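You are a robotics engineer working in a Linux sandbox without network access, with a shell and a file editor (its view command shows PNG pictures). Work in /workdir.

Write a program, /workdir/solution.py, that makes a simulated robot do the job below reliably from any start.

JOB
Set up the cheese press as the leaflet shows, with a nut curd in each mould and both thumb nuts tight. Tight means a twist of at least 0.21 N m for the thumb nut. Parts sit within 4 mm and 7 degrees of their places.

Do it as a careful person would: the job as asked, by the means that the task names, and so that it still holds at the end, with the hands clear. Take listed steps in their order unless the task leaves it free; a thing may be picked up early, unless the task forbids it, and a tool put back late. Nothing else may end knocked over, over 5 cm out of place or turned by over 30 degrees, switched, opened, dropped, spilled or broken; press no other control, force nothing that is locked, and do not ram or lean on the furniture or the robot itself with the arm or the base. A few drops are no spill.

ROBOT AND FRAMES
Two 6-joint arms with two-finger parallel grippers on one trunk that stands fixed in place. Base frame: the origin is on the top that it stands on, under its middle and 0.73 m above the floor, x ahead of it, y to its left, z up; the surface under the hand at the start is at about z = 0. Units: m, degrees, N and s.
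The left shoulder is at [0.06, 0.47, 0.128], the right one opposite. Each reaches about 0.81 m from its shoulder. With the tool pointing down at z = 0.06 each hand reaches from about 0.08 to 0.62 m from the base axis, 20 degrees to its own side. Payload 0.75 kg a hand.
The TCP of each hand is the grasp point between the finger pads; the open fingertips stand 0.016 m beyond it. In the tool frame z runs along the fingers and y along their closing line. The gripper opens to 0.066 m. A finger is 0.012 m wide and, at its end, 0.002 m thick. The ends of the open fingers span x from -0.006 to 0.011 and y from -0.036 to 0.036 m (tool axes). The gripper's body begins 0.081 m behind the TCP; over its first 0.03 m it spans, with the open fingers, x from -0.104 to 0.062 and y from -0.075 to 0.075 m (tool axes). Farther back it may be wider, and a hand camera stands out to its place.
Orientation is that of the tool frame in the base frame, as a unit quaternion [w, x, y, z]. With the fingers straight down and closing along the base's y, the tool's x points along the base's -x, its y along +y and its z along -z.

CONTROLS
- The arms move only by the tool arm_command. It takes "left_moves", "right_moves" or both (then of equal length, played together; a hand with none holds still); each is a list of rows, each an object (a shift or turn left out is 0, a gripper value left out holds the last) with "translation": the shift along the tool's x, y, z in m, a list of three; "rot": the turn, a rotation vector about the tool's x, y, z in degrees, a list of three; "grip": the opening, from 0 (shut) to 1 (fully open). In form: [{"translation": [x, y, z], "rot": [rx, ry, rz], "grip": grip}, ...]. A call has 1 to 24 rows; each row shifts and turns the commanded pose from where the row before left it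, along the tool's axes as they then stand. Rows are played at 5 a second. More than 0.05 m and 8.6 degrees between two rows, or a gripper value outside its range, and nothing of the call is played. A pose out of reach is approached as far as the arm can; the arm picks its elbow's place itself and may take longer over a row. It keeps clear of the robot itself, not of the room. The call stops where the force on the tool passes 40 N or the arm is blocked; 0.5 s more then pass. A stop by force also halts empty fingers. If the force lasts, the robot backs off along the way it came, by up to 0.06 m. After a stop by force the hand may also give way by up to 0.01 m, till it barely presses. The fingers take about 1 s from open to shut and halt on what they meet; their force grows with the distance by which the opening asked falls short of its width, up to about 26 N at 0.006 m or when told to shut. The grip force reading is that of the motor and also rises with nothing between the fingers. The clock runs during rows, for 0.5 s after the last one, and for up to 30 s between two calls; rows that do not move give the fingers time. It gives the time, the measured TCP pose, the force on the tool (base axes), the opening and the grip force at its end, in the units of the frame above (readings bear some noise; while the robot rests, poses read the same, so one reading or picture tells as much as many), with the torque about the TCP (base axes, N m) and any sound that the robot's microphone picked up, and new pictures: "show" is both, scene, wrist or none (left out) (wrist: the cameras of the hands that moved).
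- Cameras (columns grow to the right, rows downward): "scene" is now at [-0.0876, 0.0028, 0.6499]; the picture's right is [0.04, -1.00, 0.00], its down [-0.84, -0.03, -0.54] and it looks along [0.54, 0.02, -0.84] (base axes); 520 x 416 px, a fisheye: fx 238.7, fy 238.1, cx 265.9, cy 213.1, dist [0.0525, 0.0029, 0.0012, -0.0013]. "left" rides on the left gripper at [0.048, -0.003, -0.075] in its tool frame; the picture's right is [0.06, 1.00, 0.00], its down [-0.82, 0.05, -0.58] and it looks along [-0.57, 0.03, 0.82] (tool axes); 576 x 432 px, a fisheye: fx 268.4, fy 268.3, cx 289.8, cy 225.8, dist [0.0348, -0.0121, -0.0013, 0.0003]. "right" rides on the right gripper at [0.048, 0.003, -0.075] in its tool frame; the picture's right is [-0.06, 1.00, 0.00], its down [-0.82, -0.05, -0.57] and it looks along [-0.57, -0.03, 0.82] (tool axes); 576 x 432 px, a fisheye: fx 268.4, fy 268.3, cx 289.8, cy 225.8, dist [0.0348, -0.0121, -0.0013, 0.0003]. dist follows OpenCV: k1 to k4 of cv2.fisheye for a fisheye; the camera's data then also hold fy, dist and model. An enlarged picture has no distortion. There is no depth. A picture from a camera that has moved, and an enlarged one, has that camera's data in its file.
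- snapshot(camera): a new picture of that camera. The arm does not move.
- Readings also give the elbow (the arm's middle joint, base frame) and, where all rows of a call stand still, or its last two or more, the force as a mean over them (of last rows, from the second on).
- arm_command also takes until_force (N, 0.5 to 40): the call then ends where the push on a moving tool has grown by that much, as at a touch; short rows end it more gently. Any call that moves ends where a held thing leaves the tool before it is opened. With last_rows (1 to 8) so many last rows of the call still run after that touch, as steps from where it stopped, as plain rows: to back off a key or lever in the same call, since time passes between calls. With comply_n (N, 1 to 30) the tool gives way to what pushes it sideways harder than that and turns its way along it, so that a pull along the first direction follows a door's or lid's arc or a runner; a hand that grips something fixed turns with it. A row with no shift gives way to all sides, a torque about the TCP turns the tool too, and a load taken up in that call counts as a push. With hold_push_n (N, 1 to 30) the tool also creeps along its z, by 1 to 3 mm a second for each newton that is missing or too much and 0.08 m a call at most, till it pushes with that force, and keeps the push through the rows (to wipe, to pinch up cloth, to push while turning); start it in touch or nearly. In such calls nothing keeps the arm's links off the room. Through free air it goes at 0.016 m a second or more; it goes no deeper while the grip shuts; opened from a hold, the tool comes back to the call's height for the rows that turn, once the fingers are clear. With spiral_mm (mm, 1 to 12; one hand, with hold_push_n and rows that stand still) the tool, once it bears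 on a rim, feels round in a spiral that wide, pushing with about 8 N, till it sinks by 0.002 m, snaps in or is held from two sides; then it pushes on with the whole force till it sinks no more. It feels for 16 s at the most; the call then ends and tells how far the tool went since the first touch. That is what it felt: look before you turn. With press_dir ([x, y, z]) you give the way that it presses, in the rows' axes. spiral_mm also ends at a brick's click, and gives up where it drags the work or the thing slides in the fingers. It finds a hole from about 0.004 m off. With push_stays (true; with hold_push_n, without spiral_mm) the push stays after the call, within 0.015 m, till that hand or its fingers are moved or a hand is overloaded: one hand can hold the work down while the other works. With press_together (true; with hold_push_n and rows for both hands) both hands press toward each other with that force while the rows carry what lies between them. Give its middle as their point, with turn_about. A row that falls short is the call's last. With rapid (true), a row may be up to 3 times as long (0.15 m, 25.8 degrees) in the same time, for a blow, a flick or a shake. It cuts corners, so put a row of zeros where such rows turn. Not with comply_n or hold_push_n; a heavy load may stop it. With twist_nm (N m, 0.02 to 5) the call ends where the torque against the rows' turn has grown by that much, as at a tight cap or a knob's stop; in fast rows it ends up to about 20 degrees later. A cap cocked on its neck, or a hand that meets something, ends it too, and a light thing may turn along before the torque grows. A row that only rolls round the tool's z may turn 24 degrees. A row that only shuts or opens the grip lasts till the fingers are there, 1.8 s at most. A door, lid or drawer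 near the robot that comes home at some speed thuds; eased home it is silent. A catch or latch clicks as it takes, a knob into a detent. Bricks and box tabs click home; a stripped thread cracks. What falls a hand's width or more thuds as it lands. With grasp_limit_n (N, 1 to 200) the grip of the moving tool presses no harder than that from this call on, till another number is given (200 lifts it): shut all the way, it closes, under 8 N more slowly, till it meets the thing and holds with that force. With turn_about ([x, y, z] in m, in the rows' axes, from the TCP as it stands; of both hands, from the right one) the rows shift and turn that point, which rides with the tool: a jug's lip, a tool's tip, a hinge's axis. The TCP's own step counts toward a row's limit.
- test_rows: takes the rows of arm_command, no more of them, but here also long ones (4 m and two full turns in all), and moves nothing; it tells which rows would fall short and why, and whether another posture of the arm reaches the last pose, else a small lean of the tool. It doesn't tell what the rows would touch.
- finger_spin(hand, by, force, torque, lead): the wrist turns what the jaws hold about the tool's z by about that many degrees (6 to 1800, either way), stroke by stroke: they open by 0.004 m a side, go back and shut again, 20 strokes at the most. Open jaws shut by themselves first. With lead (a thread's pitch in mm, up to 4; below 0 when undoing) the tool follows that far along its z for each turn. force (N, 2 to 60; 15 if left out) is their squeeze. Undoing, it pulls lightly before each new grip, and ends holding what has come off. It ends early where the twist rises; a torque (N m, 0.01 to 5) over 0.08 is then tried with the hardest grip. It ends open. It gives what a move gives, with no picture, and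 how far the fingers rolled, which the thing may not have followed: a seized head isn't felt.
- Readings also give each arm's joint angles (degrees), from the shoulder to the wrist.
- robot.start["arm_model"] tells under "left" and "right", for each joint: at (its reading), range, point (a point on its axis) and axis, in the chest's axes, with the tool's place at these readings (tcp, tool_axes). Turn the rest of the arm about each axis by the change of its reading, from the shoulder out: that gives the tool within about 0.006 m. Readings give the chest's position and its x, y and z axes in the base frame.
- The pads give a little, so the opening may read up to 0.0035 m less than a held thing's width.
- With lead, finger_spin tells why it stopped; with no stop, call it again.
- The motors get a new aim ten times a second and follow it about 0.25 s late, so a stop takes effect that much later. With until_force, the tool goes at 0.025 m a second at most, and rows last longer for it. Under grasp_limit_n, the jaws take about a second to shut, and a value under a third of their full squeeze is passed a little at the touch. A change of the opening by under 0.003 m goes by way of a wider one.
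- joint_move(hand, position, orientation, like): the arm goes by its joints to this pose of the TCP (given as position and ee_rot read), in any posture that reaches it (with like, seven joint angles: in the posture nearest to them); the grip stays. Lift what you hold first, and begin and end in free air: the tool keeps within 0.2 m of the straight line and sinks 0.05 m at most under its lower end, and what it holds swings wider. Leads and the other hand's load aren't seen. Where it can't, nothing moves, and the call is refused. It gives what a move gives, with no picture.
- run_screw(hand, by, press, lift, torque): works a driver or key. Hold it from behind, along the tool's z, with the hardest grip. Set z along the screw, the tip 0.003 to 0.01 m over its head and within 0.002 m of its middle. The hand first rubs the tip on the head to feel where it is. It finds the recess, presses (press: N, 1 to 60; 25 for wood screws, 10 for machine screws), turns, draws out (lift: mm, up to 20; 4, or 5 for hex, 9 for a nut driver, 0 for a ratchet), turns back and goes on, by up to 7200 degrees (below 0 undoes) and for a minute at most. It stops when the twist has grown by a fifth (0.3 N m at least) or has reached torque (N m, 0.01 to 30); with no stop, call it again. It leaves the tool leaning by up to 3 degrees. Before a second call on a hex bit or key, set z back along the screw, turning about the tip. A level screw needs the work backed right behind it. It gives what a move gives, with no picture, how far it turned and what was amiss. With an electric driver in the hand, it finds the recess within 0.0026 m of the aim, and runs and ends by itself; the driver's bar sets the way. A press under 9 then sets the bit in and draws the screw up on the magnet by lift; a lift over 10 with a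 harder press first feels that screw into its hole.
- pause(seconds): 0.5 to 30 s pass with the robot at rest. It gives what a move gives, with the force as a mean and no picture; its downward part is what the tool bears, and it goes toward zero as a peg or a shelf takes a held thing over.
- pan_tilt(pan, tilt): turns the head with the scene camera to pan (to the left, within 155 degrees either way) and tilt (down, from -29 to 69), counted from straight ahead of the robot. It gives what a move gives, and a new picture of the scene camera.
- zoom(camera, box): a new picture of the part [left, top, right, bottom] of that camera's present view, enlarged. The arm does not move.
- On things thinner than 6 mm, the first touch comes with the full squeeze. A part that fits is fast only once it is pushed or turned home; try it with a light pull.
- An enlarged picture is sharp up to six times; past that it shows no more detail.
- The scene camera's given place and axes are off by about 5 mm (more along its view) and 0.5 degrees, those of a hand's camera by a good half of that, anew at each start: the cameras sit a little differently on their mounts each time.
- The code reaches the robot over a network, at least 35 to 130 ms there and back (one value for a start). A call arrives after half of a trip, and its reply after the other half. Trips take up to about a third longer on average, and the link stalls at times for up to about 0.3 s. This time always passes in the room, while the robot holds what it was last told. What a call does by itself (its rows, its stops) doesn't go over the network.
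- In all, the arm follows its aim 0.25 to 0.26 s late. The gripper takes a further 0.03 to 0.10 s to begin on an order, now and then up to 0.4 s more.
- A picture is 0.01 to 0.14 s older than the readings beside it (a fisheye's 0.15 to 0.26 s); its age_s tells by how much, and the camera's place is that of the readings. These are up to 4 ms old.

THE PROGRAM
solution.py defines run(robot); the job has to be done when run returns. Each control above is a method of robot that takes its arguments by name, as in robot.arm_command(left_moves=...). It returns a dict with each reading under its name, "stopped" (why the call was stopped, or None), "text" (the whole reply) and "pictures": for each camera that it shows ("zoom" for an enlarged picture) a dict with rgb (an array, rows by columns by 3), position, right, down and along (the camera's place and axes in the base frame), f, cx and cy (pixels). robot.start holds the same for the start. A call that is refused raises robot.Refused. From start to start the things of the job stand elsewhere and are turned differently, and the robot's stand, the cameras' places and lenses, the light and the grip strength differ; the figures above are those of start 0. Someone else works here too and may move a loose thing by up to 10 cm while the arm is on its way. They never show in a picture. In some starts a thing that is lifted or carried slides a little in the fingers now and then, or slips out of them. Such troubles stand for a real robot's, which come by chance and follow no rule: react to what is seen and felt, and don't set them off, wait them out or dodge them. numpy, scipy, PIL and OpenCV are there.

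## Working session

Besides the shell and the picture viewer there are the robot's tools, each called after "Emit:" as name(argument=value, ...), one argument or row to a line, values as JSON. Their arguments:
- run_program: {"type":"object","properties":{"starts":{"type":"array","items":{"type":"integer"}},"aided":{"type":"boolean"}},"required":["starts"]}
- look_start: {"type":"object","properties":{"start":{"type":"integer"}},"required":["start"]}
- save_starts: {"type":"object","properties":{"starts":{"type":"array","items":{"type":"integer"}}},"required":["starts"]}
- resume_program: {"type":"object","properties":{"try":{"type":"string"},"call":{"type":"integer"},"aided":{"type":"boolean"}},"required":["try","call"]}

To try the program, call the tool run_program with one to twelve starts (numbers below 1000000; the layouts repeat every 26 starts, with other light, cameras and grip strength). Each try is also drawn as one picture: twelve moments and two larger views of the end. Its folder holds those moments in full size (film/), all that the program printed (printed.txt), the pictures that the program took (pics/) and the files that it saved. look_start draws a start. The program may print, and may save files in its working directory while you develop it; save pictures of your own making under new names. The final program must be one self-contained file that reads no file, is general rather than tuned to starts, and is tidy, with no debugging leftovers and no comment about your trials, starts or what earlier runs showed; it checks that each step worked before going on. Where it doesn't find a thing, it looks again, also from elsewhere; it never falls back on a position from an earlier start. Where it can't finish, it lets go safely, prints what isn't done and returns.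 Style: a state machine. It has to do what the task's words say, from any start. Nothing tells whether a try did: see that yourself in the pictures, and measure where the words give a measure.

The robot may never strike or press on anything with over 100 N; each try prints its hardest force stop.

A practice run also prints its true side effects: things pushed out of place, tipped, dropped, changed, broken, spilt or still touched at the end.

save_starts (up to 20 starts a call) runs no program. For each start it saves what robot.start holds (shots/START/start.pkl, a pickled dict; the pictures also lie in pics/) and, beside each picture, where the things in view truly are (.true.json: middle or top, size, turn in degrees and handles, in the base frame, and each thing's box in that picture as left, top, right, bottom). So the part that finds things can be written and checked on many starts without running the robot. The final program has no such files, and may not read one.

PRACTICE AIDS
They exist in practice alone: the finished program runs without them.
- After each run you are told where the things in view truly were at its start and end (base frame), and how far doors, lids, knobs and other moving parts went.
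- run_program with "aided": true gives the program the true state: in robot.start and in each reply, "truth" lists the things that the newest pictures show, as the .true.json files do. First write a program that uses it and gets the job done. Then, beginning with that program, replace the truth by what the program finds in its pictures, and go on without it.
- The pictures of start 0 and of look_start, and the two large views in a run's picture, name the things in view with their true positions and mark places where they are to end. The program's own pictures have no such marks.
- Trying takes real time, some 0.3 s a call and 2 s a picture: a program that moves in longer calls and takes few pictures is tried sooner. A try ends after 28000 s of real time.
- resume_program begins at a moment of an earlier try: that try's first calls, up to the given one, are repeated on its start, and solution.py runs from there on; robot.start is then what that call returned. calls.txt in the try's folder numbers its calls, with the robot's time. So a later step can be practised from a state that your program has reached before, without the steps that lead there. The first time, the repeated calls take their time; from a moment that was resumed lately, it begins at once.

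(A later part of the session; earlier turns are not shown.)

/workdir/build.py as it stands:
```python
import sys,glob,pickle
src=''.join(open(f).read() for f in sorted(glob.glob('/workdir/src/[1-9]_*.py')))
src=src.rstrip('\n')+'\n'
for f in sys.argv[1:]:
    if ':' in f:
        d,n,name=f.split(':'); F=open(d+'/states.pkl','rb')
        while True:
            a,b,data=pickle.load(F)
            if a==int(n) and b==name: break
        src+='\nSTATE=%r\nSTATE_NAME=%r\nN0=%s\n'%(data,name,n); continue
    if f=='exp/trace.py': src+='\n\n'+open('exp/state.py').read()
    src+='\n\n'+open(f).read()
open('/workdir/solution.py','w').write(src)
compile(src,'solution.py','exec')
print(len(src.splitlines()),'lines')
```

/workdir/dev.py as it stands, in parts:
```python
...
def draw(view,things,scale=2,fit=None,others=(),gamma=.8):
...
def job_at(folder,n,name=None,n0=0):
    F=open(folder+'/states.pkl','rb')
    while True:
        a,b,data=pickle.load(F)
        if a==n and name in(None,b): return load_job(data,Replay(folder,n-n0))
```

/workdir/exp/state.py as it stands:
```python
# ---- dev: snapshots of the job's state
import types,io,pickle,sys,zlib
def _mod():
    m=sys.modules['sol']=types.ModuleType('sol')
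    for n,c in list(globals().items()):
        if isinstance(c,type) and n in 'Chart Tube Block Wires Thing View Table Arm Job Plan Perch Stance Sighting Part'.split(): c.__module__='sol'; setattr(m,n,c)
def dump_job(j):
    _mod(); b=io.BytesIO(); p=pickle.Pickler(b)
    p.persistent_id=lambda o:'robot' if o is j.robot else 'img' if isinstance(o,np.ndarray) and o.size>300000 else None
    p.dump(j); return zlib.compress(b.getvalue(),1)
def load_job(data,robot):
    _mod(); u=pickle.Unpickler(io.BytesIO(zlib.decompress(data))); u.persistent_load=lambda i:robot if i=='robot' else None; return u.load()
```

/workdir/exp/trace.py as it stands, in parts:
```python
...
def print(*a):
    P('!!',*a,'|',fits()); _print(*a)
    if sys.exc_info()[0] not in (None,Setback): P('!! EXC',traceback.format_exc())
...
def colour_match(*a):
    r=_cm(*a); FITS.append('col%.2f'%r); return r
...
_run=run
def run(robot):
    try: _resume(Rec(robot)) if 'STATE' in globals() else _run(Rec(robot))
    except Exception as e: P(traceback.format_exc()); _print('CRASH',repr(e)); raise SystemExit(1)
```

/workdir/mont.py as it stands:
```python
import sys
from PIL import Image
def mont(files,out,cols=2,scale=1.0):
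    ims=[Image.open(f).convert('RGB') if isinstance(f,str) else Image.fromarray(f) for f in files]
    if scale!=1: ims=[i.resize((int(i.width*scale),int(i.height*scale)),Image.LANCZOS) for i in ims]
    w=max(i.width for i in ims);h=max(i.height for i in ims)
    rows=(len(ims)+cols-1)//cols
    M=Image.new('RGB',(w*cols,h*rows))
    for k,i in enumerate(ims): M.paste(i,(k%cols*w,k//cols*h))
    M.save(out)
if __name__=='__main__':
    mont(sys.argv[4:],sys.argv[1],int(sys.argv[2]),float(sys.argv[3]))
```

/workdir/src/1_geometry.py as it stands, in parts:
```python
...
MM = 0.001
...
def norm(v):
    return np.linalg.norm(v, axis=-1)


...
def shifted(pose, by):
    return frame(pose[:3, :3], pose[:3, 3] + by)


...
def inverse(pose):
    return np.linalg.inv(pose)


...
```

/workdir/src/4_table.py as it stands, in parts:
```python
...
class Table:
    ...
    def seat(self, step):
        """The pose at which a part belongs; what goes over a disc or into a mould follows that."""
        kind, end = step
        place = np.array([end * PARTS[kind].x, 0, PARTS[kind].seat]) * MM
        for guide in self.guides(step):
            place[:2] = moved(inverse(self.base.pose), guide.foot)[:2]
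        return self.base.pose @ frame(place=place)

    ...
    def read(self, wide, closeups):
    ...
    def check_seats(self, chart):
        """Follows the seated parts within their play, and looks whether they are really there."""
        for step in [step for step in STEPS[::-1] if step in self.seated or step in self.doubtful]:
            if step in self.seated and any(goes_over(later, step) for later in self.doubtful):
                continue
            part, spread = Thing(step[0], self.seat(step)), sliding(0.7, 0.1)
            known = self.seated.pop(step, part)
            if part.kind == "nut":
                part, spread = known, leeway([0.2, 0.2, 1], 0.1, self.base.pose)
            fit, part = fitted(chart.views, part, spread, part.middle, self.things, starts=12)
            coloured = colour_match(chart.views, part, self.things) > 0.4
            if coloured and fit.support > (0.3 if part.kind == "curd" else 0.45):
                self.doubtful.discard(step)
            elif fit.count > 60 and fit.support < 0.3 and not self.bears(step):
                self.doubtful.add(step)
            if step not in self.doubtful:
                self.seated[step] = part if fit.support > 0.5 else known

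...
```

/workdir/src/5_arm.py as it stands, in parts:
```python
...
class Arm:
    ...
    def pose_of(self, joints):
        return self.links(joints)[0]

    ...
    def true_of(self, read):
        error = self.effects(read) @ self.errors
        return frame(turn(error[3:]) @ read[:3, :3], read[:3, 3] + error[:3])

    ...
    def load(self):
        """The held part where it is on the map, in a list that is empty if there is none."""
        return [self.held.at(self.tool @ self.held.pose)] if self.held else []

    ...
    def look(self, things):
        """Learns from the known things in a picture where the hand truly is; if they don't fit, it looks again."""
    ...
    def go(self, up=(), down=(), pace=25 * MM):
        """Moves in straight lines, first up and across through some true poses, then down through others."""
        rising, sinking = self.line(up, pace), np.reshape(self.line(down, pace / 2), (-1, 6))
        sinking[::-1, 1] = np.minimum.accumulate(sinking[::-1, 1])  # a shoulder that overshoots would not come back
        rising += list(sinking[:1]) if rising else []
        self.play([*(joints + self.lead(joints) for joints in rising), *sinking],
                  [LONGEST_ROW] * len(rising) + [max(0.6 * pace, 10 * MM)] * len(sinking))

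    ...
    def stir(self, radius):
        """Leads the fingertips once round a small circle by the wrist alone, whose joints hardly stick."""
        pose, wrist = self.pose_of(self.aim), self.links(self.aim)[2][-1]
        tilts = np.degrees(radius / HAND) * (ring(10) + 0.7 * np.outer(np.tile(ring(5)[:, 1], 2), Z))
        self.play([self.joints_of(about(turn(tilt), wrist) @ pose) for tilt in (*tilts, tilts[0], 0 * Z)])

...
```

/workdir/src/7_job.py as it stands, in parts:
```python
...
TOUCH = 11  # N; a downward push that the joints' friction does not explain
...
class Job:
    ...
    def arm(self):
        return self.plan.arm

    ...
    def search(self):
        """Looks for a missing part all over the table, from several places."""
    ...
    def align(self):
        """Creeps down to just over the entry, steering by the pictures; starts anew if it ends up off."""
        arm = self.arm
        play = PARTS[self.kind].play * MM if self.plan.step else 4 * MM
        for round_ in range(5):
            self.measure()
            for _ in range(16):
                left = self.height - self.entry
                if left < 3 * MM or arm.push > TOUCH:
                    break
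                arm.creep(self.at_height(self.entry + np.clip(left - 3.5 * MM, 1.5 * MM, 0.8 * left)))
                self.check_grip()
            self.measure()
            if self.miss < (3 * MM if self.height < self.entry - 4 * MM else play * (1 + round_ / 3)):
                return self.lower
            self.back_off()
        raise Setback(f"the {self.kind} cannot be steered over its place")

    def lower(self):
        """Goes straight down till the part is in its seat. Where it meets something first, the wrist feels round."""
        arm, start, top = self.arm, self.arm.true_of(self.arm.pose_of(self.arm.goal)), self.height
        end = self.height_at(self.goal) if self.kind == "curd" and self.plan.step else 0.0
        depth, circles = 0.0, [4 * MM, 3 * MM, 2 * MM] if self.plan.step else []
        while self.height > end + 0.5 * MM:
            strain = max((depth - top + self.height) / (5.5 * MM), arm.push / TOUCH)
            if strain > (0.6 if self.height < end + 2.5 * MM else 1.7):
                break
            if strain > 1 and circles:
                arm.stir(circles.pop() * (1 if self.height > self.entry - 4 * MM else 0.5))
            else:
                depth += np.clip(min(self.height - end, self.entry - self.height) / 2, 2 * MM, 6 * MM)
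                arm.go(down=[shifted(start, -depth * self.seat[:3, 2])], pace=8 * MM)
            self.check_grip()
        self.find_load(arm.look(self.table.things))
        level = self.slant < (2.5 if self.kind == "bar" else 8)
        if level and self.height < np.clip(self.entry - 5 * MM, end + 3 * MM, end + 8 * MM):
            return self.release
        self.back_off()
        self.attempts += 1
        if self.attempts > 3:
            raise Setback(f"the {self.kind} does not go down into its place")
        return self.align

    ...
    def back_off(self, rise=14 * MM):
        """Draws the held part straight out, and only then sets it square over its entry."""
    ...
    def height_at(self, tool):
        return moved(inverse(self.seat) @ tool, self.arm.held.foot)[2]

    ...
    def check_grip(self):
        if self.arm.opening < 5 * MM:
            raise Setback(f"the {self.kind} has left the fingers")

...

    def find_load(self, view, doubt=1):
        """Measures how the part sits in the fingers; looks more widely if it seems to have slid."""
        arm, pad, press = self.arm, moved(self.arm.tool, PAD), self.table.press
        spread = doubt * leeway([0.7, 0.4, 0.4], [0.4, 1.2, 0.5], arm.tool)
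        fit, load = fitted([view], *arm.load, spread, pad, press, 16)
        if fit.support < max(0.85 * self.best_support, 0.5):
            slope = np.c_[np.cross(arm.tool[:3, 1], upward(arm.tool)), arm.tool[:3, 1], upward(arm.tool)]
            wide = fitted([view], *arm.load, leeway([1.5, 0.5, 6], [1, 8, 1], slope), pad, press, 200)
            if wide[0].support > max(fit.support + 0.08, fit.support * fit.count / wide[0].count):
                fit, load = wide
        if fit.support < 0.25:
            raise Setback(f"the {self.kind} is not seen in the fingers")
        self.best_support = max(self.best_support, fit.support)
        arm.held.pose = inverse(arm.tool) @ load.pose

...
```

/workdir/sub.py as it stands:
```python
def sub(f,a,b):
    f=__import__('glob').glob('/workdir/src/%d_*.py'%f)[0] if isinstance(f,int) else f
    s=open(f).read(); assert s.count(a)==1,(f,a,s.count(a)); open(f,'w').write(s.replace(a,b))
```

```bash
cd /workdir && grep -A8 "^\[569" runs/044_start92/log.txt | cut -c1-220 | head -14; for s in 161 158; do awk '/^== bar/{p=1} p&&/release/{exit} p' runs/044_start$s/log.txt | grep -v "^   part\|      align" | sed -E 's/ all:.*//; s/ +/ /g' | cut -c1-120 | awk '/lower rel/{n++; if(n%2)next} 1' | head -70; done
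```

```text
[569 850s] survey
   seat {('bar', 0)} NOT SEEN {('bar', 0)} base:0.71/446[-0.4,-0.2,0.,] bar:86/458 c21 [('m-1', -40.6, 1.1, 16.2), ('d1', 40.6, -0.2, 16.0), ('d-1', -40.3, -0.1, 16.0)]
   map 4 of 5 []
[581 859s] search
   seat {('bar', 0)} NOT SEEN {('bar', 0)}  bar:87/458 c22 [('m-1', -40.6, 1.1, 16.2), ('d1', 40.6, -0.2, 16.0), ('d-1', -40.3, -0.1, 16.0)]
   map 4 of 5 []
   seat {('bar', 0)} NOT SEEN {('bar', 0)} all:0.89/42[-0.1,0.3,-0.,] bar:00/0 c50 [('m-1', -40.6, 1.1, 16.2), ('d1', 40.6, -0.2, 16.0), ('d-1', -40.3, -0.1, 16.0)]
   map 4 of 5 []
   seat {('bar', 0)} NOT SEEN {('bar', 0)} all:0.86/81[-0.3,-0.3,-0.2] bar:00/0 c50 [('m-1', -40.6, 1.1, 16.2), ('d1', 40.6, -0.2, 16.0), ('d-1', -40.3, -0.1, 16.0)]
== bar ('bar', 0) right cost 3.0 at [439. -7.5 10.3] tilt 0 pitch 0 x -22 spot None
[365 470s] reach
[375 488s] grasp
[376 490s] lift
 held 378 w 29.0 [-21.5 0.1 16.6] [ 0.1 -0. ]
[378 491s] carry
[379 496s] align
 meas 385 rel [-0.6 -0.2 78.1] tilt [0.1 0.2] yaw 0.13 miss 0.7 held [-21.5 0.1 16.8]
 meas 396 rel [ 0.9 -0.1 56.2] tilt [0.3 0. ] yaw -0.30 miss 1.1 held [-21.7 0.1 16.8]
 meas 403 rel [ 2.6 1.8 77.5] tilt [-1. -0.] yaw 0.03 miss 3.2 held [-21.7 0.1 16.6]
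 meas 416 rel [-3.1 0.3 56.7] tilt [0.1 0.2] yaw 0.16 miss 3.2 held [-21.8 0.1 16.7]
 meas 423 rel [ 0.7 -1.3 72.2] tilt [-0.2 -0. ] yaw -0.05 miss 1.6 held [-21.8 0.1 16.7]
 meas 432 rel [ 1.9 -0.9 57. ] tilt [ 0.3 -0.1] yaw -0.05 miss 2.1 held [-21.9 0.1 16.7]
 meas 439 rel [-0.5 1.2 71. ] tilt [0. 0.2] yaw -0.01 miss 1.3 held [-21.9 0.1 16.9]
 meas 450 rel [-1.9 0.1 56.7] tilt [0.1 0.3] yaw -0.07 miss 1.9 held [-22. 0.1 16.8]
[450 532s] lower
 lower STIR rel [2.0] tilt
 lower rel [-2. 0.2 55. ] tilt [-0.7 0.3] yaw 0.16 F [2.5, 6.2, 9.0]
 lower rel [-2.2 0.4 54.8] tilt [-0.7 0.3] yaw 0.16 F [1.2, 1.7, 9.9]
 lower STIR rel [3.0] tilt
 lower rel [-1.4 -0.7 54.9] tilt [-1.2 0.7] yaw -0.08 F [-4.2, -5.9, 4.5]
 lower STIR rel [4.0] tilt
 lower rel [-1.6 -2.5 54.7] tilt [-1.3 0.9] yaw -0.40 F [5.8, 9.4, 18.8]
 end 460 rel [-1.4 -1.3 68.4] tilt [-0.4 -0.2] yaw -0.04 held [-22.1 -0. 16.9]
[460 551s] align
 meas 466 rel [ 1.2 -1.4 70.5] tilt [-0.1 -0.4] yaw -0.12 miss 2.0 held [-22. -0. 17.1]
 meas 474 rel [-1.4 -1.4 57.2] tilt [-0. -0.2] yaw -0.17 miss 2.2 held [-22.1 -0. 17. ]
 meas 481 rel [ 0. -0.1 72.5] tilt [-0.2 0.1] yaw 0.02 miss 0.2 held [-22. -0.1 17.1]
 meas 492 rel [-0.2 0.1 58.2] tilt [0. 0.2] yaw 0.04 miss 0.2 held [-22.1 -0. 17. ]
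[492 565s] lower
 lower rel [ 0.1 -0. 56.8] tilt [-0. 0.3] yaw 0.03 F [4.3, 7.1, 16.2]
 lower STIR rel [2.0] tilt
 lower STIR rel [3.0] tilt
 lower rel [ 0.3 -0.9 56.8] tilt [-0.5 0.6] yaw -0.46 F [1.9, 2.7, 7.6]
 lower STIR rel [4.0] tilt
 lower rel [ 1.7 -0.1 52.9] tilt [-0.6 0.5] yaw -0.31 F [-0.3, 0.0, -0.8]
 lower rel [ 1.6 0.7 49.9] tilt [-0.6 0.3] yaw -0.15 F [2.8, 8.6, 5.1]
 lower rel [ 1.5 1. 43.4] tilt [-0.5 0.2] yaw 0.00 F [3.8, 6.5, 4.0]
 lower rel [ 1.7 0.9 33.2] tilt [-0.6 0.3] yaw -0.01 F [1.8, 3.3, 2.5]
 lower rel [ 1.8 0.8 29. ] tilt [-1.2 0.6] yaw -0.03 F [2.9, 6.8, 18.6]
 end 508 rel [-0.6 0.8 68.8] tilt [0.2 0.1] yaw -0.33 held [-22. -0. 17.2]
[508 591s] align
 meas 514 rel [ 0.7 1. 69. ] tilt [ 0.2 -0.1] yaw -0.21 miss 1.5 held [-22.1 -0. 17.1]
 meas 522 rel [-1.2 -0.3 57.1] tilt [-0. 0.1] yaw -0.21 miss 1.4 held [-22.1 -0. 17.1]
 meas 529 rel [ 0.3 -0.2 75. ] tilt [-0.2 0.2] yaw -0.14 miss 0.5 held [-22.1 -0. 17.2]
 meas 539 rel [-0.9 0.2 58.1] tilt [ 0.1 -0.3] yaw -0.06 miss 1.0 held [-22.1 -0. 17.3]
[539 605s] lower
 lower rel [-0.7 0. 57. ] tilt [-0. -0.2] yaw -0.15 F [4.8, 7.7, 13.0]
 lower STIR rel [2.0] tilt
 lower STIR rel [3.0] tilt
 lower rel [ 2.1 0.7 56.2] tilt [-0.7 0.1] yaw -0.09 F [-2.2, -1.9, 0.3]
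 lower rel [ 2.1 1. 53.2] tilt [-0.7 -0.1] yaw -0.09 F [3.2, 9.1, 4.9]
 lower rel [ 2.1 1.1 49. ] tilt [-0.7 -0.1] yaw -0.10 F [4.1, 8.0, 4.5]
 lower rel [ 2.1 0.9 40.6] tilt [-0.7 -0.1] yaw -0.11 F [3.0, 9.1, 4.3]
 lower rel [ 2.3 1. 30.2] tilt [-0.8 0.1] yaw 0.03 F [3.3, 6.4, 4.4]
 lower STIR rel [2.0] tilt
 lower rel [ 2.1 0.9 29.2] tilt [-1.1 0.2] yaw 0.02 F [-0.2, 2.7, 9.5]
 end 556 rel [-0.1 0.6 73.4] tilt [-0.1 0.3] yaw -0.18 held [-22.1 -0. 17.6]
[556 633s] align
 meas 562 rel [ 0.3 0.7 73.1] tilt [-0.1 0.3] yaw -0.05 miss 0.9 held [-22. -0. 17.5]
 meas 573 rel [ 0.6 -0. 58.5] tilt [-0.1 0.3] yaw -0.08 miss 0.7 held [-21.9 -0. 17.7]
[573 639s] lower
 lower rel [ 0.5 -0.1 56.9] tilt [-0.1 0.1] yaw -0.08 F [0.9, 4.0, 11.4]
 lower STIR rel [2.0] tilt
 lower rel [ 1.1 -0.4 57. ] tilt [-0.5 0.2] yaw 0.08 F [-0.3, 2.0, 9.3]
 lower STIR rel [3.0] tilt
 lower rel [ 1.8 -0.1 48.9] tilt [-0.6 -0. ] yaw 0.15 F [2.2, 5.4, 2.3]
 lower rel [ 2. 1.1 42.5] tilt [-0.5 -0.1] yaw 0.22 F [2.6, 6.9, 3.8]
 lower rel [ 2.1 1. 32. ] tilt [-0.6 -0. ] yaw 0.12 F [3.0, 6.0, 3.9]
 lower STIR rel [2.0] tilt
== bar ('bar', 0) right cost 0.1 at [418.5 -50.5 10.1] tilt 0 pitch 0 x 3 spot None
[396 470s] reach
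[406 488s] grasp
[407 489s] lift
 held 409 w 29.0 [ 2.2 0.1 17.8] [-0. -0.1]
[409 490s] carry
[410 494s] align
 meas 416 rel [-1.5 -1.4 76.8] tilt [0.4 0.1] yaw 0.02 miss 2.1 held [ 2. 0.1 17.8]
 meas 426 rel [ 0.6 0.8 58.9] tilt [ 0. -0.7] yaw 0.23 miss 1.3 held [ 1.8 0.1 17.8]
 meas 433 rel [-0.8 -1.3 71.6] tilt [-0.4 0.4] yaw 0.06 miss 1.6 held [ 1.7 0.1 17.8]
 meas 445 rel [ 0.4 0.4 56.3] tilt [ 0.1 -0.1] yaw -0.09 miss 0.7 held [ 1.6 0.1 17.8]
[445 510s] lower
 lower rel [ 1.2 0.3 54.8] tilt [-0.1 0. ] yaw -0.12 F [0.4, 0.9, 1.9]
 lower rel [ 0.9 0.4 49.9] tilt [0. 0.1] yaw -0.17 F [1.9, 1.9, 1.9]
 lower rel [ 0.2 0.4 40.9] tilt [0.2 0.1] yaw -0.26 F [1.5, 1.6, 2.4]
 lower rel [ 0.5 0.5 30.1] tilt [0. 0.1] yaw -0.21 F [1.8, 1.8, 2.2]
 lower rel [ 0.3 0.6 19.9] tilt [-0.1 0.2] yaw -0.16 F [1.7, 2.4, 5.7]
 lower rel [0.3 0.2 9.6] tilt [-0.2 0.4] yaw -0.19 F [0.8, -0.4, 5.8]
 lower STIR rel [1.0] tilt
 lower rel [0.3 0.3 4.7] tilt [-0.4 0.4] yaw -0.17 F [1.9, 0.9, 9.9]
 lower rel [ 0.6 -0.1 2.1] tilt [-0.5 0.4] yaw -0.20 F [0.3, 0.6, 6.7]
 end 463 rel [ 0.5 1.3 70.2] tilt [ 0.2 -0. ] yaw 0.23 held [ 2. 0. 17.9]
[463 534s] align
 meas 469 rel [ 0.3 1.5 70.4] tilt [0.2 0.2] yaw 0.21 miss 1.9 held [ 1.9 0.1 17.8]
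 meas 478 rel [-0.1 -0.2 58.7] tilt [-0. 0.] yaw -0.20 miss 0.6 held [ 1.8 0.1 17.8]
[478 538s] lower
 lower rel [-0.5 -0.3 53.5] tilt [ 0.1 -0. ] yaw -0.25 F [1.0, 2.7, 2.5]
 lower rel [-0.6 -0.5 49.9] tilt [-0. 0.] yaw -0.29 F [1.4, 1.1, 1.6]
 lower rel [-0.3 -0.6 44. ] tilt [-0. 0.2] yaw -0.36 F [1.6, 1.2, 2.0]
 lower rel [ 0.9 -0.8 33.2] tilt [-0.1 0.1] yaw -0.22 F [1.1, -0.1, 2.7]
 lower STIR rel [1.0] tilt
 lower rel [ 0.9 -0.9 28.5] tilt [-0.4 0.3] yaw -0.29 F [1.7, 3.9, 12.9]
 lower STIR rel [1.5] tilt
 lower rel [ 1. -1. 28.3] tilt [-0.7 0.5] yaw -0.16 F [0.5, 1.6, 17.9]
 end 492 rel [ 0.2 0.1 69.4] tilt [-0. 0.] yaw -0.08 held [ 1.8 0.1 17.8]
[492 560s] align
 meas 498 rel [-0.1 0.1 69.9] tilt [0.1 0. ] yaw -0.01 miss 0.2 held [ 1.7 0.1 17.8]
 meas 507 rel [ 0.2 -0.1 57.2] tilt [-0. 0.1] yaw -0.11 miss 0.3 held [ 1.7 0.1 17.8]
[507 564s] lower
 lower rel [ 0.3 -0.3 54.2] tilt [-0. 0.1] yaw -0.14 F [1.1, 1.9, 1.7]
 lower rel [ 0.6 -0.3 50.2] tilt [-0.2 0.1] yaw -0.26 F [1.5, 2.7, 3.2]
 lower rel [-0.1 -0. 43.3] tilt [-0.2 0.2] yaw -0.26 F [1.3, 2.2, 3.6]
 lower rel [ 0.3 -0.2 34.3] tilt [-0.4 0.2] yaw -0.36 F [0.6, 1.0, 1.6]
 lower rel [ 1.2 -0.2 28.4] tilt [-0.4 0.3] yaw 0.07 F [-1.3, 0.0, 16.4]
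 end 519 rel [ 1.1 0.1 71.1] tilt [-0.2 -0.1] yaw 0.16 held [ 1.7 0.1 17.8]
[519 579s] align
 meas 525 rel [ 0.9 0.2 71.4] tilt [-0. -0.1] yaw 0.28 miss 1.1 held [ 1.7 0.1 17.8]
 meas 534 rel [-0.1 -0.4 56.4] tilt [0.3 0.2] yaw -0.18 miss 0.8 held [ 1.7 0.1 17.8]
[534 583s] lower
 lower rel [ 0.8 -0.8 53.7] tilt [0. 0.3] yaw -0.22 F [2.5, 3.8, 2.2]
 lower rel [ 0.5 -0.5 50. ] tilt [0.1 0.3] yaw -0.02 F [2.0, 3.1, 2.9]
 lower rel [ 0.2 -0.5 43. ] tilt [0.1 0.4] yaw 0.07 F [1.2, 2.5, 2.0]
 lower rel [ 0.1 -0.7 32.7] tilt [-0.1 0.5] yaw -0.05 F [0.7, 1.1, 3.5]
 lower rel [-0. -0.7 21.5] tilt [-0.3 0.6] yaw -0.10 F [1.0, 0.9, 2.3]
 lower STIR rel [1.0] tilt
 lower rel [ 0.5 0. 16.4] tilt [-0.4 0.3] yaw -0.05 F [-0.7, 0.7, 2.7]
 lower STIR rel [1.5] tilt
 lower rel [ 0.6 -0.5 10.9] tilt [-0.3 0.3] yaw -0.17 F [0.8, 1.2, 2.1]
 lower STIR rel [2.0] tilt
 lower rel [ 0.2 -0.9 5.8] tilt [-0.3 0.4] yaw -0.07 F [0.8, 2.0, 2.7]
 lower rel [ 0.4 -1.2 1.5] tilt [-0.4 0.5] yaw 0.04 F [0.2, 1.1, 2.7]
 end 553 rel [ 0.7 -1. 1.5] tilt [-0.4 0.5] yaw 0.05 held [ 1.7 0.1 17.9]
```

```bash
cd /workdir && cat > exp/stall.py <<'EOF'
import sys,re,glob,collections
q=lambda t:[float(x) for x in re.search(r'rel \[(.*?)\]',t)[1].split()]
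R=collections.defaultdict(list)
for d in sorted(sum((glob.glob('runs/%s*'%a) for a in sys.argv[1:]),[])):
    try: L=open(d+'/log.txt').read().split('\n')
    except: continue
    for i,l in enumerate(L):
        if l.startswith('== '): kind=l.split()[1]+('*' if l.split()[2]=='None' else '')
        if l.startswith('      lower rel'): last=l
        if l.startswith('      lower STIR'): st+=1
        if l.endswith('] lower'): st=0; n=l.split()[0][1:]
        if l.startswith('   end'):
            ok=L[i+1].endswith('release'); R[kind].append((ok,d[5:].replace('_start','/')+':'+n,q(last)[2],st,last.split()[-1][:-1]))
for k,v in R.items():
    print(k,sum(x[0] for x in v),'of',len(v),' '.join('%s h%.0f s%d F%s;'%x[1:] for x in v if not x[0]))
EOF
python3 exp/stall.py 032 035 042 044; grep -B3 "end 463" runs/044_start158/log.txt | cut -c1-300
```

```text
disc 88 of 88 
disc* 12 of 12 
mould 86 of 86 
mould* 19 of 19 
curd 86 of 87 042/45:251 h27 s0 F2.7;
follower 84 of 89 035/142:475 h2 s0 F6.0; 035/142:488 h2 s0 F2.4; 042/39:365 h0 s0 F10.6; 042/47:406 h1 s0 F9.2; 044/92:475 h2 s0 F2.5;
follower* 6 of 6 
bar 42 of 69 032/104:546 h28 s0 F18.8; 032/105:514 h8 s3 F10.7; 032/107:630 h30 s3 F21.6; 032/111:509 h28 s2 F20.6; 035/132:504 h9 s3 F1.8; 035/135:581 h13 s3 F3.8; 035/136:613 h59 s3 F12.1; 035/141:494 h16 s3 F2.5; 042/41:511 h2 s0 F9.6; 042/44:400 h2 s3 F10.3; 042/46:428 h32 s0 F17.6; 042/46:460 h2 s2 F8.2; 042/47:475 h2 s2 F7.1; 042/49:477 h22 s3 F2.2; 044/118:585 h29 s0 F19.9; 044/118:612 h28 s3 F21.8; 044/157:498 h31 s3 F2.5; 044/158:445 h2 s1 F6.7; 044/158:478 h28 s2 F17.9; 044/158:507 h28 s0 F16.4; 044/159:549 h27 s3 F23.0; 044/159:579 h28 s3 F25.0; 044/160:391 h28 s0 F14.6; 044/161:450 h55 s3 F18.8; 044/161:492 h29 s3 F18.6; 044/161:539 h29 s3 F20.4; 044/163:514 h28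 s3 F22.0;
spring 84 of 87 042/39:484 h12 s3 F2.7; 042/39:556 h9 s3 F2.5; 044/157:580 h20 s3 F2.7;
nut 83 of 83 
nut* 6 of 6 
curd* 8 of 8 
spring* 6 of 6 
bar* 3 of 3 
      lower rel [0.3 0.3 4.7] tilt [-0.4  0.4] yaw -0.17 F [1.9, 0.9, 9.9]
      lower rel [0.6 0.  2.9] tilt [-0.5  0.4] yaw -0.19 F [0.4, 0.6, 7.3]
      lower rel [ 0.6 -0.1  2.1] tilt [-0.5  0.4] yaw -0.20 F [0.3, 0.6, 6.7]
   end 463 rel [ 0.5  1.3 70.2] tilt [ 0.2 -0. ] yaw 0.23 held [ 2.   0.  17.9] all:0.70/218[-0.1,-0.2,-0.6] bar:0.88/103[0.,-0.1,-0.,]
```

```bash
cd /workdir && grep -B18 "end 463" runs/044_start158/log.txt | cut -c1-200; grep -B7 -A1 "   end 48[0-9]" runs/044_start92/log.txt | cut -c1-250 | head -12;  python3 - <<'EOF'
exec(open('dev.py').read())
for d,n in (('runs/044_start158',445),('runs/044_start92',475)):
    j=job_at(d,n,'lower')
    def bo(rise=0): print('backoff',j.height,j.slant,j.entry); raise KeyboardInterrupt
    j.back_off=bo
    try: print(j.lower())
    except KeyboardInterrupt: pass
EOF
```

```text
[445 510s] lower
      lower rel [ 0.8  0.5 55.6] tilt [0.1 0. ] yaw -0.10 F [0.2, 1.5, 2.5]
      lower rel [ 1.2  0.3 54.8] tilt [-0.1  0. ] yaw -0.12 F [0.4, 0.9, 1.9]
      lower rel [ 1.   0.6 52.3] tilt [0.  0.1] yaw -0.15 F [1.4, 0.9, 2.6]
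      lower rel [ 0.9  0.4 49.9] tilt [0.  0.1] yaw -0.17 F [1.9, 1.9, 1.9]
      lower rel [ 0.3  0.6 45.5] tilt [0.2 0.1] yaw -0.21 F [0.1, 0.2, 2.1]
      lower rel [ 0.2  0.4 40.9] tilt [0.2 0.1] yaw -0.26 F [1.5, 1.6, 2.4]
      lower rel [ 0.2  0.3 35.4] tilt [0.2 0.3] yaw -0.24 F [1.4, 2.2, 2.1]
      lower rel [ 0.5  0.5 30.1] tilt [0.  0.1] yaw -0.21 F [1.8, 1.8, 2.2]
      lower rel [ 0.5  0.3 25.6] tilt [0.1 0.2] yaw -0.18 F [1.4, 2.3, 4.9]
      lower rel [ 0.3  0.6 19.9] tilt [-0.1  0.2] yaw -0.16 F [1.7, 2.4, 5.7]
      lower rel [ 0.3  0.3 14.9] tilt [-0.2  0.4] yaw -0.14 F [1.5, 0.3, 5.4]
      lower rel [0.3 0.2 9.6] tilt [-0.2  0.4] yaw -0.19 F [0.8, -0.4, 5.8]
      lower STIR rel [1.0] tilt
      lower rel [0.2 0.2 7.6] tilt [-0.3  0.3] yaw -0.13 F [0.5, -1.4, 4.5]
      lower rel [0.3 0.3 4.7] tilt [-0.4  0.4] yaw -0.17 F [1.9, 0.9, 9.9]
      lower rel [0.6 0.  2.9] tilt [-0.5  0.4] yaw -0.19 F [0.4, 0.6, 7.3]
      lower rel [ 0.6 -0.1  2.1] tilt [-0.5  0.4] yaw -0.20 F [0.3, 0.6, 6.7]
   end 463 rel [ 0.5  1.3 70.2] tilt [ 0.2 -0. ] yaw 0.23 held [ 2.   0.  17.9] all:0.70/218[-0.1,-0.2,-0.6] bar:0.88/103[0.,-0.1,-0.,]
      lower rel [-0.7  0.3 11. ] tilt [0.1 0.4] F [0.6, 3.9, 2.4]
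      lower rel [-0.5  0.4 10.8] tilt [0.1 0.4] F [-0.4, 0.3, 3.3]
      lower rel [ 0.5 -0.5 10.5] tilt [-0.1  0.5] F [0.0, 2.4, 2.3]
      lower rel [ 0.7 -0.6  9. ] tilt [-0.1  0.5] F [-0.1, 0.6, 2.7]
      lower rel [ 0.5 -0.5  7.5] tilt [-0.1  0.5] F [-0.9, 1.8, 2.0]
      lower rel [ 0.4 -0.6  5.3] tilt [-0.1  0.5] F [0.8, 2.0, 2.2]
      lower rel [0.  0.2 1.9] tilt [-0.1  0.5] F [0.4, 1.5, 2.5]
   end 484 rel [-0.2  0.3 25.6] tilt [-0.1 -0.4] held [-1.1  0.2 27.8] all:0.69/328[-0.,-0.,0.] follower:0.58/79[-0.1,0.3,-0.,] follower:0.67/77[-1.,,0.5,6.9]
[484 755s] align
backoff 0.002365859762603048 2.602255827133962 0.056
backoff 0.008748402109850176 0.5585516795374482 0.012
```

```bash
cd /workdir && cat > /tmp/m.py <<'EOF'
exec(open('dev.py').read())
ims=[]
_fd=fitted
def fitted(*a):
    r=_fd(*a); print('    fit %.2f/%d'%(r[0].support,r[0].count),(r[1].foot-a[1].foot)*1000); V[:]=a[0]; T.append(r[1]); return r
V=[];T=[]
for d,n in (('044_start158',445),('042_start41',511),('042_start44',400),('042_start46',460),('042_start47',475),('044_start92',475),('042_start39',365),('042_start47',406),('035_start142',475)):
    j=job_at('runs/'+d,n,'lower'); T.clear()
    def bo(rise=0): 
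        r=inverse(j.seat)@j.arm.load[0].pose; print(d,j.kind,'backoff',r[:3,3]*1000,np.degrees(r[:2,2]),j.best_support); raise KeyboardInterrupt
    j.back_off=bo
    try: print(d,j.lower())
    except KeyboardInterrupt: pass
    except Exception as e: print(d,repr(e)); continue
    if j.kind=='follower' and T:
        ims.append(np.vstack([draw(V[0],[t],2,others=j.table.press)[150:600,330:830] for t in (T[0],T[-1])]))
cv2.imwrite('v/a.png',np.hstack(ims)[...,::-1])
EOF
python3 /tmp/m.py
```

```text
    fit 0.88/103 [ 0.02 -0.4  -0.07]
044_start158 bar backoff [ 0.24 -0.1   2.37] [2.58 0.32] 0.9533013393050732
    fit 0.88/121 [-0.1   0.69  2.55]
042_start41 bar backoff [1.04 0.3  5.72] [-4.64  0.62] 0.9502619742768176
    fit 0.92/115 [-0.    0.33  0.2 ]
042_start44 bar backoff [ 1.2  -0.93  2.29] [-2.94  0.01] 0.9617432616775424
    fit 0.90/123 [0.5  0.13 2.24]
042_start46 bar backoff [ 0.7  -0.71  4.25] [-4.66 -0.38] 0.977135845877678
    fit 0.86/115 [0.04 0.22 0.46]
042_start47 bar backoff [ 0.34 -1.65  2.79] [-2.6   0.19] 0.9591831354809087
    fit 0.58/79 [-0.35  1.15 -0.05]
    fit 0.67/77 [-1.04  0.29  6.86]
044_start92 follower backoff [0.49 0.11 8.75] [0.38 0.41] 0.8150132358167462
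    fit 0.51/77 [-1.54 -0.84  0.2 ]
    fit 0.74/75 [-1.09 -0.5   7.98]
042_start39 follower backoff [-0.23  1.28  8.54] [0.45 0.32] 0.8084572308283766
    fit 0.50/79 [-0.38 -0.47  0.41]
    fit 0.72/80 [-0.45 -0.57  7.35]
042_start47 follower backoff [-0.32  0.04  8.09] [0.34 0.08] 0.8369944031443562
    fit 0.58/78 [ 0.28 -0.99  1.02]
    fit 0.69/79 [ 0.09 -0.91  6.83]
035_start142 follower backoff [-0.55  0.48  7.82] [ 1.46 -0.49] 0.7984618142897367
```

View /workdir/v/a.png

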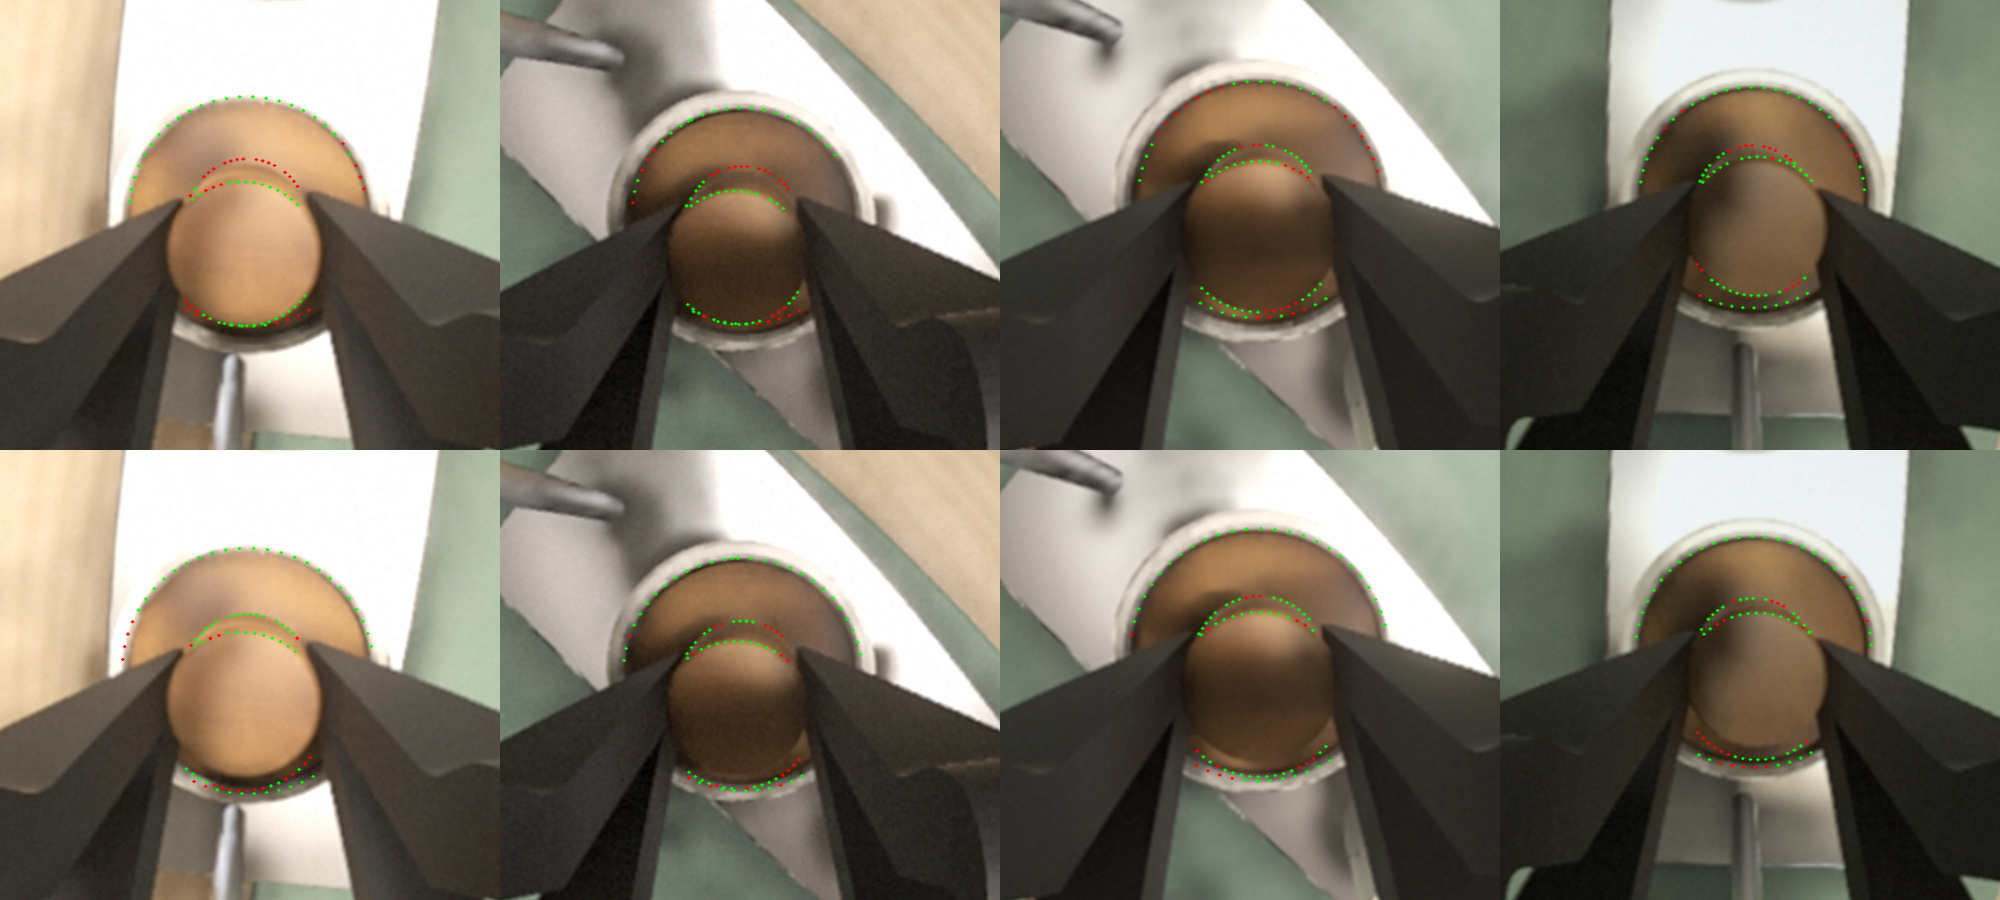

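```bash
cd /workdir && cat exp/stop.py; cat > /tmp/e.py <<'EOF'
from sub import sub
old=open('src/7_job.py').read()
a=old.index('    def lower(self):'); b=old.index('        self.back_off()\n        self.attempts += 1')
sub(7,old[a:b],'''    def lower(self):
        """Goes straight down into the seat. Where the part catches, the hand eases off and its wrist feels round."""
        arm, aim = self.arm, self.arm.true_of(self.arm.pose_of(self.arm.goal))
        end = self.height_at(self.goal) if self.kind == "curd" and self.plan.step else 0.0
        lag, catches = 0.0, []
        while self.height > end + 0.5 * MM:
            height, strain = self.height, max(lag / (5.5 * MM), arm.push / TOUCH)
            tries = sum(abs(catch - height) < 4 * MM for catch in catches)
            if (strain > 0.6 and height < end + 2.5 * MM) or (strain > 1.4 and tries > 3):
                break
            caught = strain > 1 and tries <= 3
            step = np.clip(min(height - end, self.entry - height) / 2, 2 * MM, 3 * MM if tries else 5 * MM)
            step = (0.8 - strain) * 4 * MM if caught else step
            aim = shifted(aim, -step * self.seat[:3, 2])
            arm.go(down=[aim], pace=8 * MM)
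            if caught:
                catches.append(height)
                arm.stir((1.7 + 0.7 * tries) * MM)
            self.check_grip()
            lag = max(lag + step - 1.3 * (height - self.height), 0)
        self.find_load(arm.look(self.table.things), may_slide=bool(catches))
        if self.slant < 8 and self.height < np.clip(self.entry - 5 * MM, end + 3 * MM, end + 8 * MM):
            return self.release
''')
sub(7,'''    def find_load(self, view, doubt=1):''','''    def find_load(self, view, doubt=1, may_slide=True):''')
sub(7,'''        if fit.support < max(0.85 * self.best_support, 0.5):''','''        if fit.support < (max(0.85 * self.best_support, 0.5) if may_slide else 0.4):''')
sub(4,'''            coloured = colour_match(chart.views, part, self.things) > 0.4
            if coloured and fit.support > (0.3 if part.kind == "curd" else 0.45):''','''            coloured = colour_match(chart.views, part, self.things) > 0.4
            outlined = fit.support > 0.7 and fit.count > 200
            if outlined or coloured and fit.support > (0.3 if part.kind == "curd" else 0.45):''')
EOF
PYTHONPATH=. python3 /tmp/e.py; grep "^\[" runs/044_start161/log.txt | grep -n "carry" | sed -n 9,14p
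```

```text
# stop after the next survey
_ch=Job.choose
def _stop(s):
    _stop.n+=1
    return None if _stop.n>=globals().get('STOPS',1) else _ch(s)
_stop.n=0; _stop.__name__='choose'; Job.choose=_stop
77:[378 491s] carry
92:[617 700s] carry
101:[661 757s] carry
110:[707 817s] carry
119:[746 868s] carry
```

```bash
cd /workdir && cat exp/state.py && python3 - <<'EOF'
s=open('build.py').read()
s=s.replace("""src+='\\nSTATE=%r\\nSTATE_NAME=%r\\nN0=%s\\n'%(data,name,n); continue""","""src+='\\nSTATES=globals().get("STATES",[])+[(%r,%r,%s)]\\n'%(data,name,n); continue""")
open('build.py','w').write(s)
s=open('exp/trace.py').read()
s=s.replace("""def run(robot):
    try:""","""def run(robot):
    global STATE,STATE_NAME,N0
    if 'STATES' in globals(): STATE,STATE_NAME,N0=min(STATES,key=lambda s:sum(norm(a.read[:3,3]-robot.start[a.side+'_position']) for a in load_job(s[0],robot).arms))
    try:""")
open('exp/trace.py','w').write(s)
EOF
for s in 161 158 159 118 163 160; do awk '/^== bar/{p=1} p&&/\] lower/{print FILENAME,$0; exit}' runs/044_start$s/log.txt; done
python3 build.py exp/trace.py exp/stop.py runs/044_start161:492:lower runs/044_start158:478:lower runs/044_start159:549:lower runs/044_start163:514:lower runs/042_start46:460:lower
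```

```text
# ---- dev: snapshots of the job's state
import types,io,pickle,sys,zlib
def _mod():
    m=sys.modules['sol']=types.ModuleType('sol')
    for n,c in list(globals().items()):
        if isinstance(c,type) and n in 'Chart Tube Block Wires Thing View Table Arm Job Plan Perch Stance Sighting Part'.split(): c.__module__='sol'; setattr(m,n,c)
def dump_job(j):
    _mod(); b=io.BytesIO(); p=pickle.Pickler(b)
    p.persistent_id=lambda o:'robot' if o is j.robot else 'img' if isinstance(o,np.ndarray) and o.size>300000 else None
    p.dump(j); return zlib.compress(b.getvalue(),1)
def load_job(data,robot):
    _mod(); u=pickle.Unpickler(io.BytesIO(zlib.decompress(data))); u.persistent_load=lambda i:robot if i=='robot' else None; return u.load()
runs/044_start161/log.txt [450 532s] lower
runs/044_start158/log.txt [445 510s] lower
runs/044_start159/log.txt [502 677s] lower
runs/044_start118/log.txt [585 868s] lower
runs/044_start163/log.txt [514 714s] lower
runs/044_start160/log.txt [391 542s] lower
2112 lines
```

Emit:
resume_program(
  try="044_start161",
  call=492,
)

```text
start 161: the program ran to its end; ended at 632 s after 52 calls; force stops 0; side effects: none; picture: runs/045_start161/film.png
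truly, at the start (base frame, m): press base middle [0.305, -0.01, 0.083], turned -90.0 degrees; drain disc middle [0.192, 0.267, 0.015], turned 69.0 degrees; drain disc middle [0.194, -0.296, 0.015], turned 54.0 degrees; cheese mould middle [0.171, 0.165, 0.031], turned -23.0 degrees; cheese mould middle [0.192, -0.069, 0.035], turned -1.0 degrees; nut curd middle [0.43, 0.163, 0.024], turned -95.0 degrees; nut curd middle [0.435, -0.368, 0.024], turned 165.0 degrees; wooden follower middle [0.352, 0.294, 0.028], turned -120.0 degrees; wooden follower middle [0.281, -0.24, 0.028], turned -75.0 degrees; press spring middle [0.258, 0.363, 0.012], turned 88.0 degrees; press spring middle [0.269, -0.296, 0.022], turned 2.0 degrees; cross bar middle [0.425, -0.01, 0.016], turned -90.0 degrees; thumb nut middle [0.506, 0.329, 0.018], turned 129.0 degrees; thumb nut middle [0.491, -0.049, 0.018], turned 52.0 degrees; green prep board middle [0.35, -0.01, 0.005], turned -90.0 degrees; leaflet middle [0.623, -0.01, 0.133], turned -90.0 degrees
truly, at the end (base frame, m): press base middle [0.305, -0.01, 0.083], turned -90.0 degrees; drain disc middle [0.305, 0.031, 0.031], turned 80.0 degrees; cheese mould middle [0.306, 0.031, 0.051], turned -154.0 degrees; cheese mould middle [0.305, -0.052, 0.051], turned -96.0 degrees; nut curd middle [0.305, 0.033, 0.05], turned -73.0 degrees; nut curd middle [0.304, -0.054, 0.05], turned 133.0 degrees; wooden follower middle [0.306, 0.031, 0.082], turned -110.0 degrees; wooden follower middle [0.305, -0.053, 0.082], turned -76.0 degrees; press spring middle [0.258, 0.363, 0.012], turned 88.0 degrees; press spring middle [0.269, -0.296, 0.022], turned 2.0 degrees; cross bar middle [0.304, -0.011, 0.106], turned -90.0 degrees; thumb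 nut middle [0.506, 0.329, 0.018], turned 129.0 degrees; thumb nut middle [0.491, -0.049, 0.018], turned 52.0 degrees; cream cloth middle [0.357, 0.5, 0.009], its own corners [[0.234, 0.405, 0.001], [0.241, 0.556, 0.001], [0.479, 0.601, 0.001], [0.478, 0.44, 0.001]], 43% lying open; red cloth middle [0.34, -0.514, 0.005], its own corners [[0.475, -0.444, 0.001], [0.468, -0.589, 0.001], [0.217, -0.615, 0.001], [0.21, -0.478, 0.001]], 56% lying open; green prep board middle [0.35, -0.01, 0.005], turned -90.0 degrees
```

Emit:
resume_program(
  try="044_start158",
  call=478,
)

```text
start 158: the program ran to its end; ended at 571 s after 34 calls; force stops 0; side effects: none; picture: runs/046_start158/film.png
truly, at the start (base frame, m): press base middle [0.298, -0.059, 0.083], turned -91.0 degrees; drain disc middle [0.136, 0.12, 0.005], turned 21.0 degrees; drain disc middle [0.282, -0.338, 0.015], turned 115.0 degrees; cheese mould middle [0.429, 0.157, 0.035], turned 109.0 degrees; cheese mould middle [0.405, -0.406, 0.035], turned 124.0 degrees; nut curd middle [0.349, 0.226, 0.024], turned 14.0 degrees; nut curd middle [0.172, -0.125, 0.021], turned 62.0 degrees; wooden follower middle [0.282, 0.274, 0.028], turned 172.0 degrees; wooden follower middle [0.205, -0.304, 0.028], turned -14.0 degrees; press spring middle [0.289, 0.141, 0.022], turned -127.0 degrees; press spring middle [0.163, -0.016, 0.008], turned -91.0 degrees; cross bar middle [0.418, -0.062, 0.016], turned -91.0 degrees; thumb nut middle [0.497, 0.291, 0.018], turned -75.0 degrees; thumb nut middle [0.47, -0.141, 0.018], turned -3.0 degrees; green prep board middle [0.343, -0.06, 0.005], turned -91.0 degrees; cream cloth middle [0.357, 0.45, 0.009], its own corners [[0.234,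 0.355, 0.001], [0.241, 0.506, 0.001], [0.479, 0.551, 0.001], [0.478, 0.39, 0.001]], 43% lying open
truly, at the end (base frame, m): press base middle [0.298, -0.059, 0.083], turned -91.0 degrees; cheese mould middle [0.298, -0.1, 0.051], turned 107.0 degrees; cheese mould middle [0.298, -0.016, 0.051], turned 113.0 degrees; wooden follower middle [0.298, -0.015, 0.082], turned -179.0 degrees; wooden follower middle [0.299, -0.1, 0.082], turned -15.0 degrees; press spring middle [0.289, 0.141, 0.022], turned -127.0 degrees; press spring middle [0.163, -0.016, 0.008], turned -91.0 degrees; cross bar middle [0.299, -0.059, 0.106], turned -91.0 degrees; thumb nut middle [0.497, 0.291, 0.018], turned -75.0 degrees; thumb nut middle [0.47, -0.141, 0.018], turned -3.0 degrees; cream cloth middle [0.357, 0.45, 0.009], its own corners [[0.234, 0.355, 0.001], [0.241, 0.506, 0.001], [0.479, 0.551, 0.001], [0.478, 0.39, 0.001]], 43% lying open; red cloth middle [0.34, -0.564, 0.005], its own corners [[0.475, -0.494, 0.001], [0.468, -0.639, 0.001], [0.217, -0.665, 0.001], [0.21, -0.528, 0.001]], 56% lying open; green prep board middle [0.343, -0.06, 0.005], turned -91.0 degrees
```

Emit:
resume_program(
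  try="044_start159",
  call=549,
)

```text
start 159: the program ran to its end; ended at 759 s after 33 calls; force stops 0; side effects: none; picture: runs/047_start159/film.png
truly, at the start (base frame, m): press base middle [0.238, -0.126, 0.082], turned -170.0 degrees; drain disc middle [0.17, 0.196, 0.01], turned 22.0 degrees; drain disc middle [0.394, -0.349, 0.015], turned 82.0 degrees; cheese mould middle [0.507, 0.353, 0.031], turned -165.0 degrees; cheese mould middle [0.262, 0.021, 0.035], turned -171.0 degrees; nut curd middle [0.36, 0.223, 0.024], turned 135.0 degrees; nut curd middle [0.249, -0.387, 0.02], turned 81.0 degrees; wooden follower middle [0.394, 0.364, 0.024], turned 175.0 degrees; wooden follower middle [0.165, 0.016, 0.018], turned 149.0 degrees; press spring middle [0.171, 0.25, 0.008], turned -90.0 degrees; press spring middle [0.502, -0.08, 0.022], turned 76.0 degrees; cross bar middle [0.463, 0.083, 0.016], turned 98.0 degrees; thumb nut middle [0.286, 0.314, 0.018], turned -92.0 degrees; thumb nut middle [0.377, -0.287, 0.018], turned -122.0 degrees; green prep board middle [0.35, -0.01, 0.005], turned -90.0 degrees; leaflet middle [0.635, -0.012, 0.133], turned -90.0 degrees
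truly, at the end (base frame, m): press base middle [0.238, -0.126, 0.082], turned -170.0 degrees; drain disc middle [0.281, -0.119, 0.03], turned -152.0 degrees; drain disc middle [0.197, -0.133, 0.029], turned 62.0 degrees; cheese mould middle [0.196, -0.132, 0.049], turned 40.0 degrees; cheese mould middle [0.281, -0.12, 0.05], turned -173.0 degrees; nut curd middle [0.282, -0.121, 0.049], turned 163.0 degrees; wooden follower middle [0.281, -0.119, 0.081], turned -136.0 degrees; wooden follower middle [0.195, -0.132, 0.08], turned 158.0 degrees; press spring middle [0.171, 0.25, 0.008], turned -90.0 degrees; cross bar middle [0.238, -0.125, 0.105], turned -170.0 degrees; thumb nut middle [0.286, 0.314, 0.018], turned -92.0 degrees; thumb nut middle [0.377, -0.287, 0.018], turned -122.0 degrees; red cloth middle [0.34, -0.514, 0.005], its own corners [[0.475, -0.444, 0.001], [0.468, -0.589, 0.001], [0.217, -0.615, 0.001], [0.21, -0.478, 0.001]], 56% lying open; cream cloth middle [0.357, 0.5, 0.009], its own corners [[0.234, 0.405, 0.001], [0.241, 0.556, 0.001], [0.479, 0.601, 0.001], [0.478, 0.44, 0.001]], 43% lying open
```

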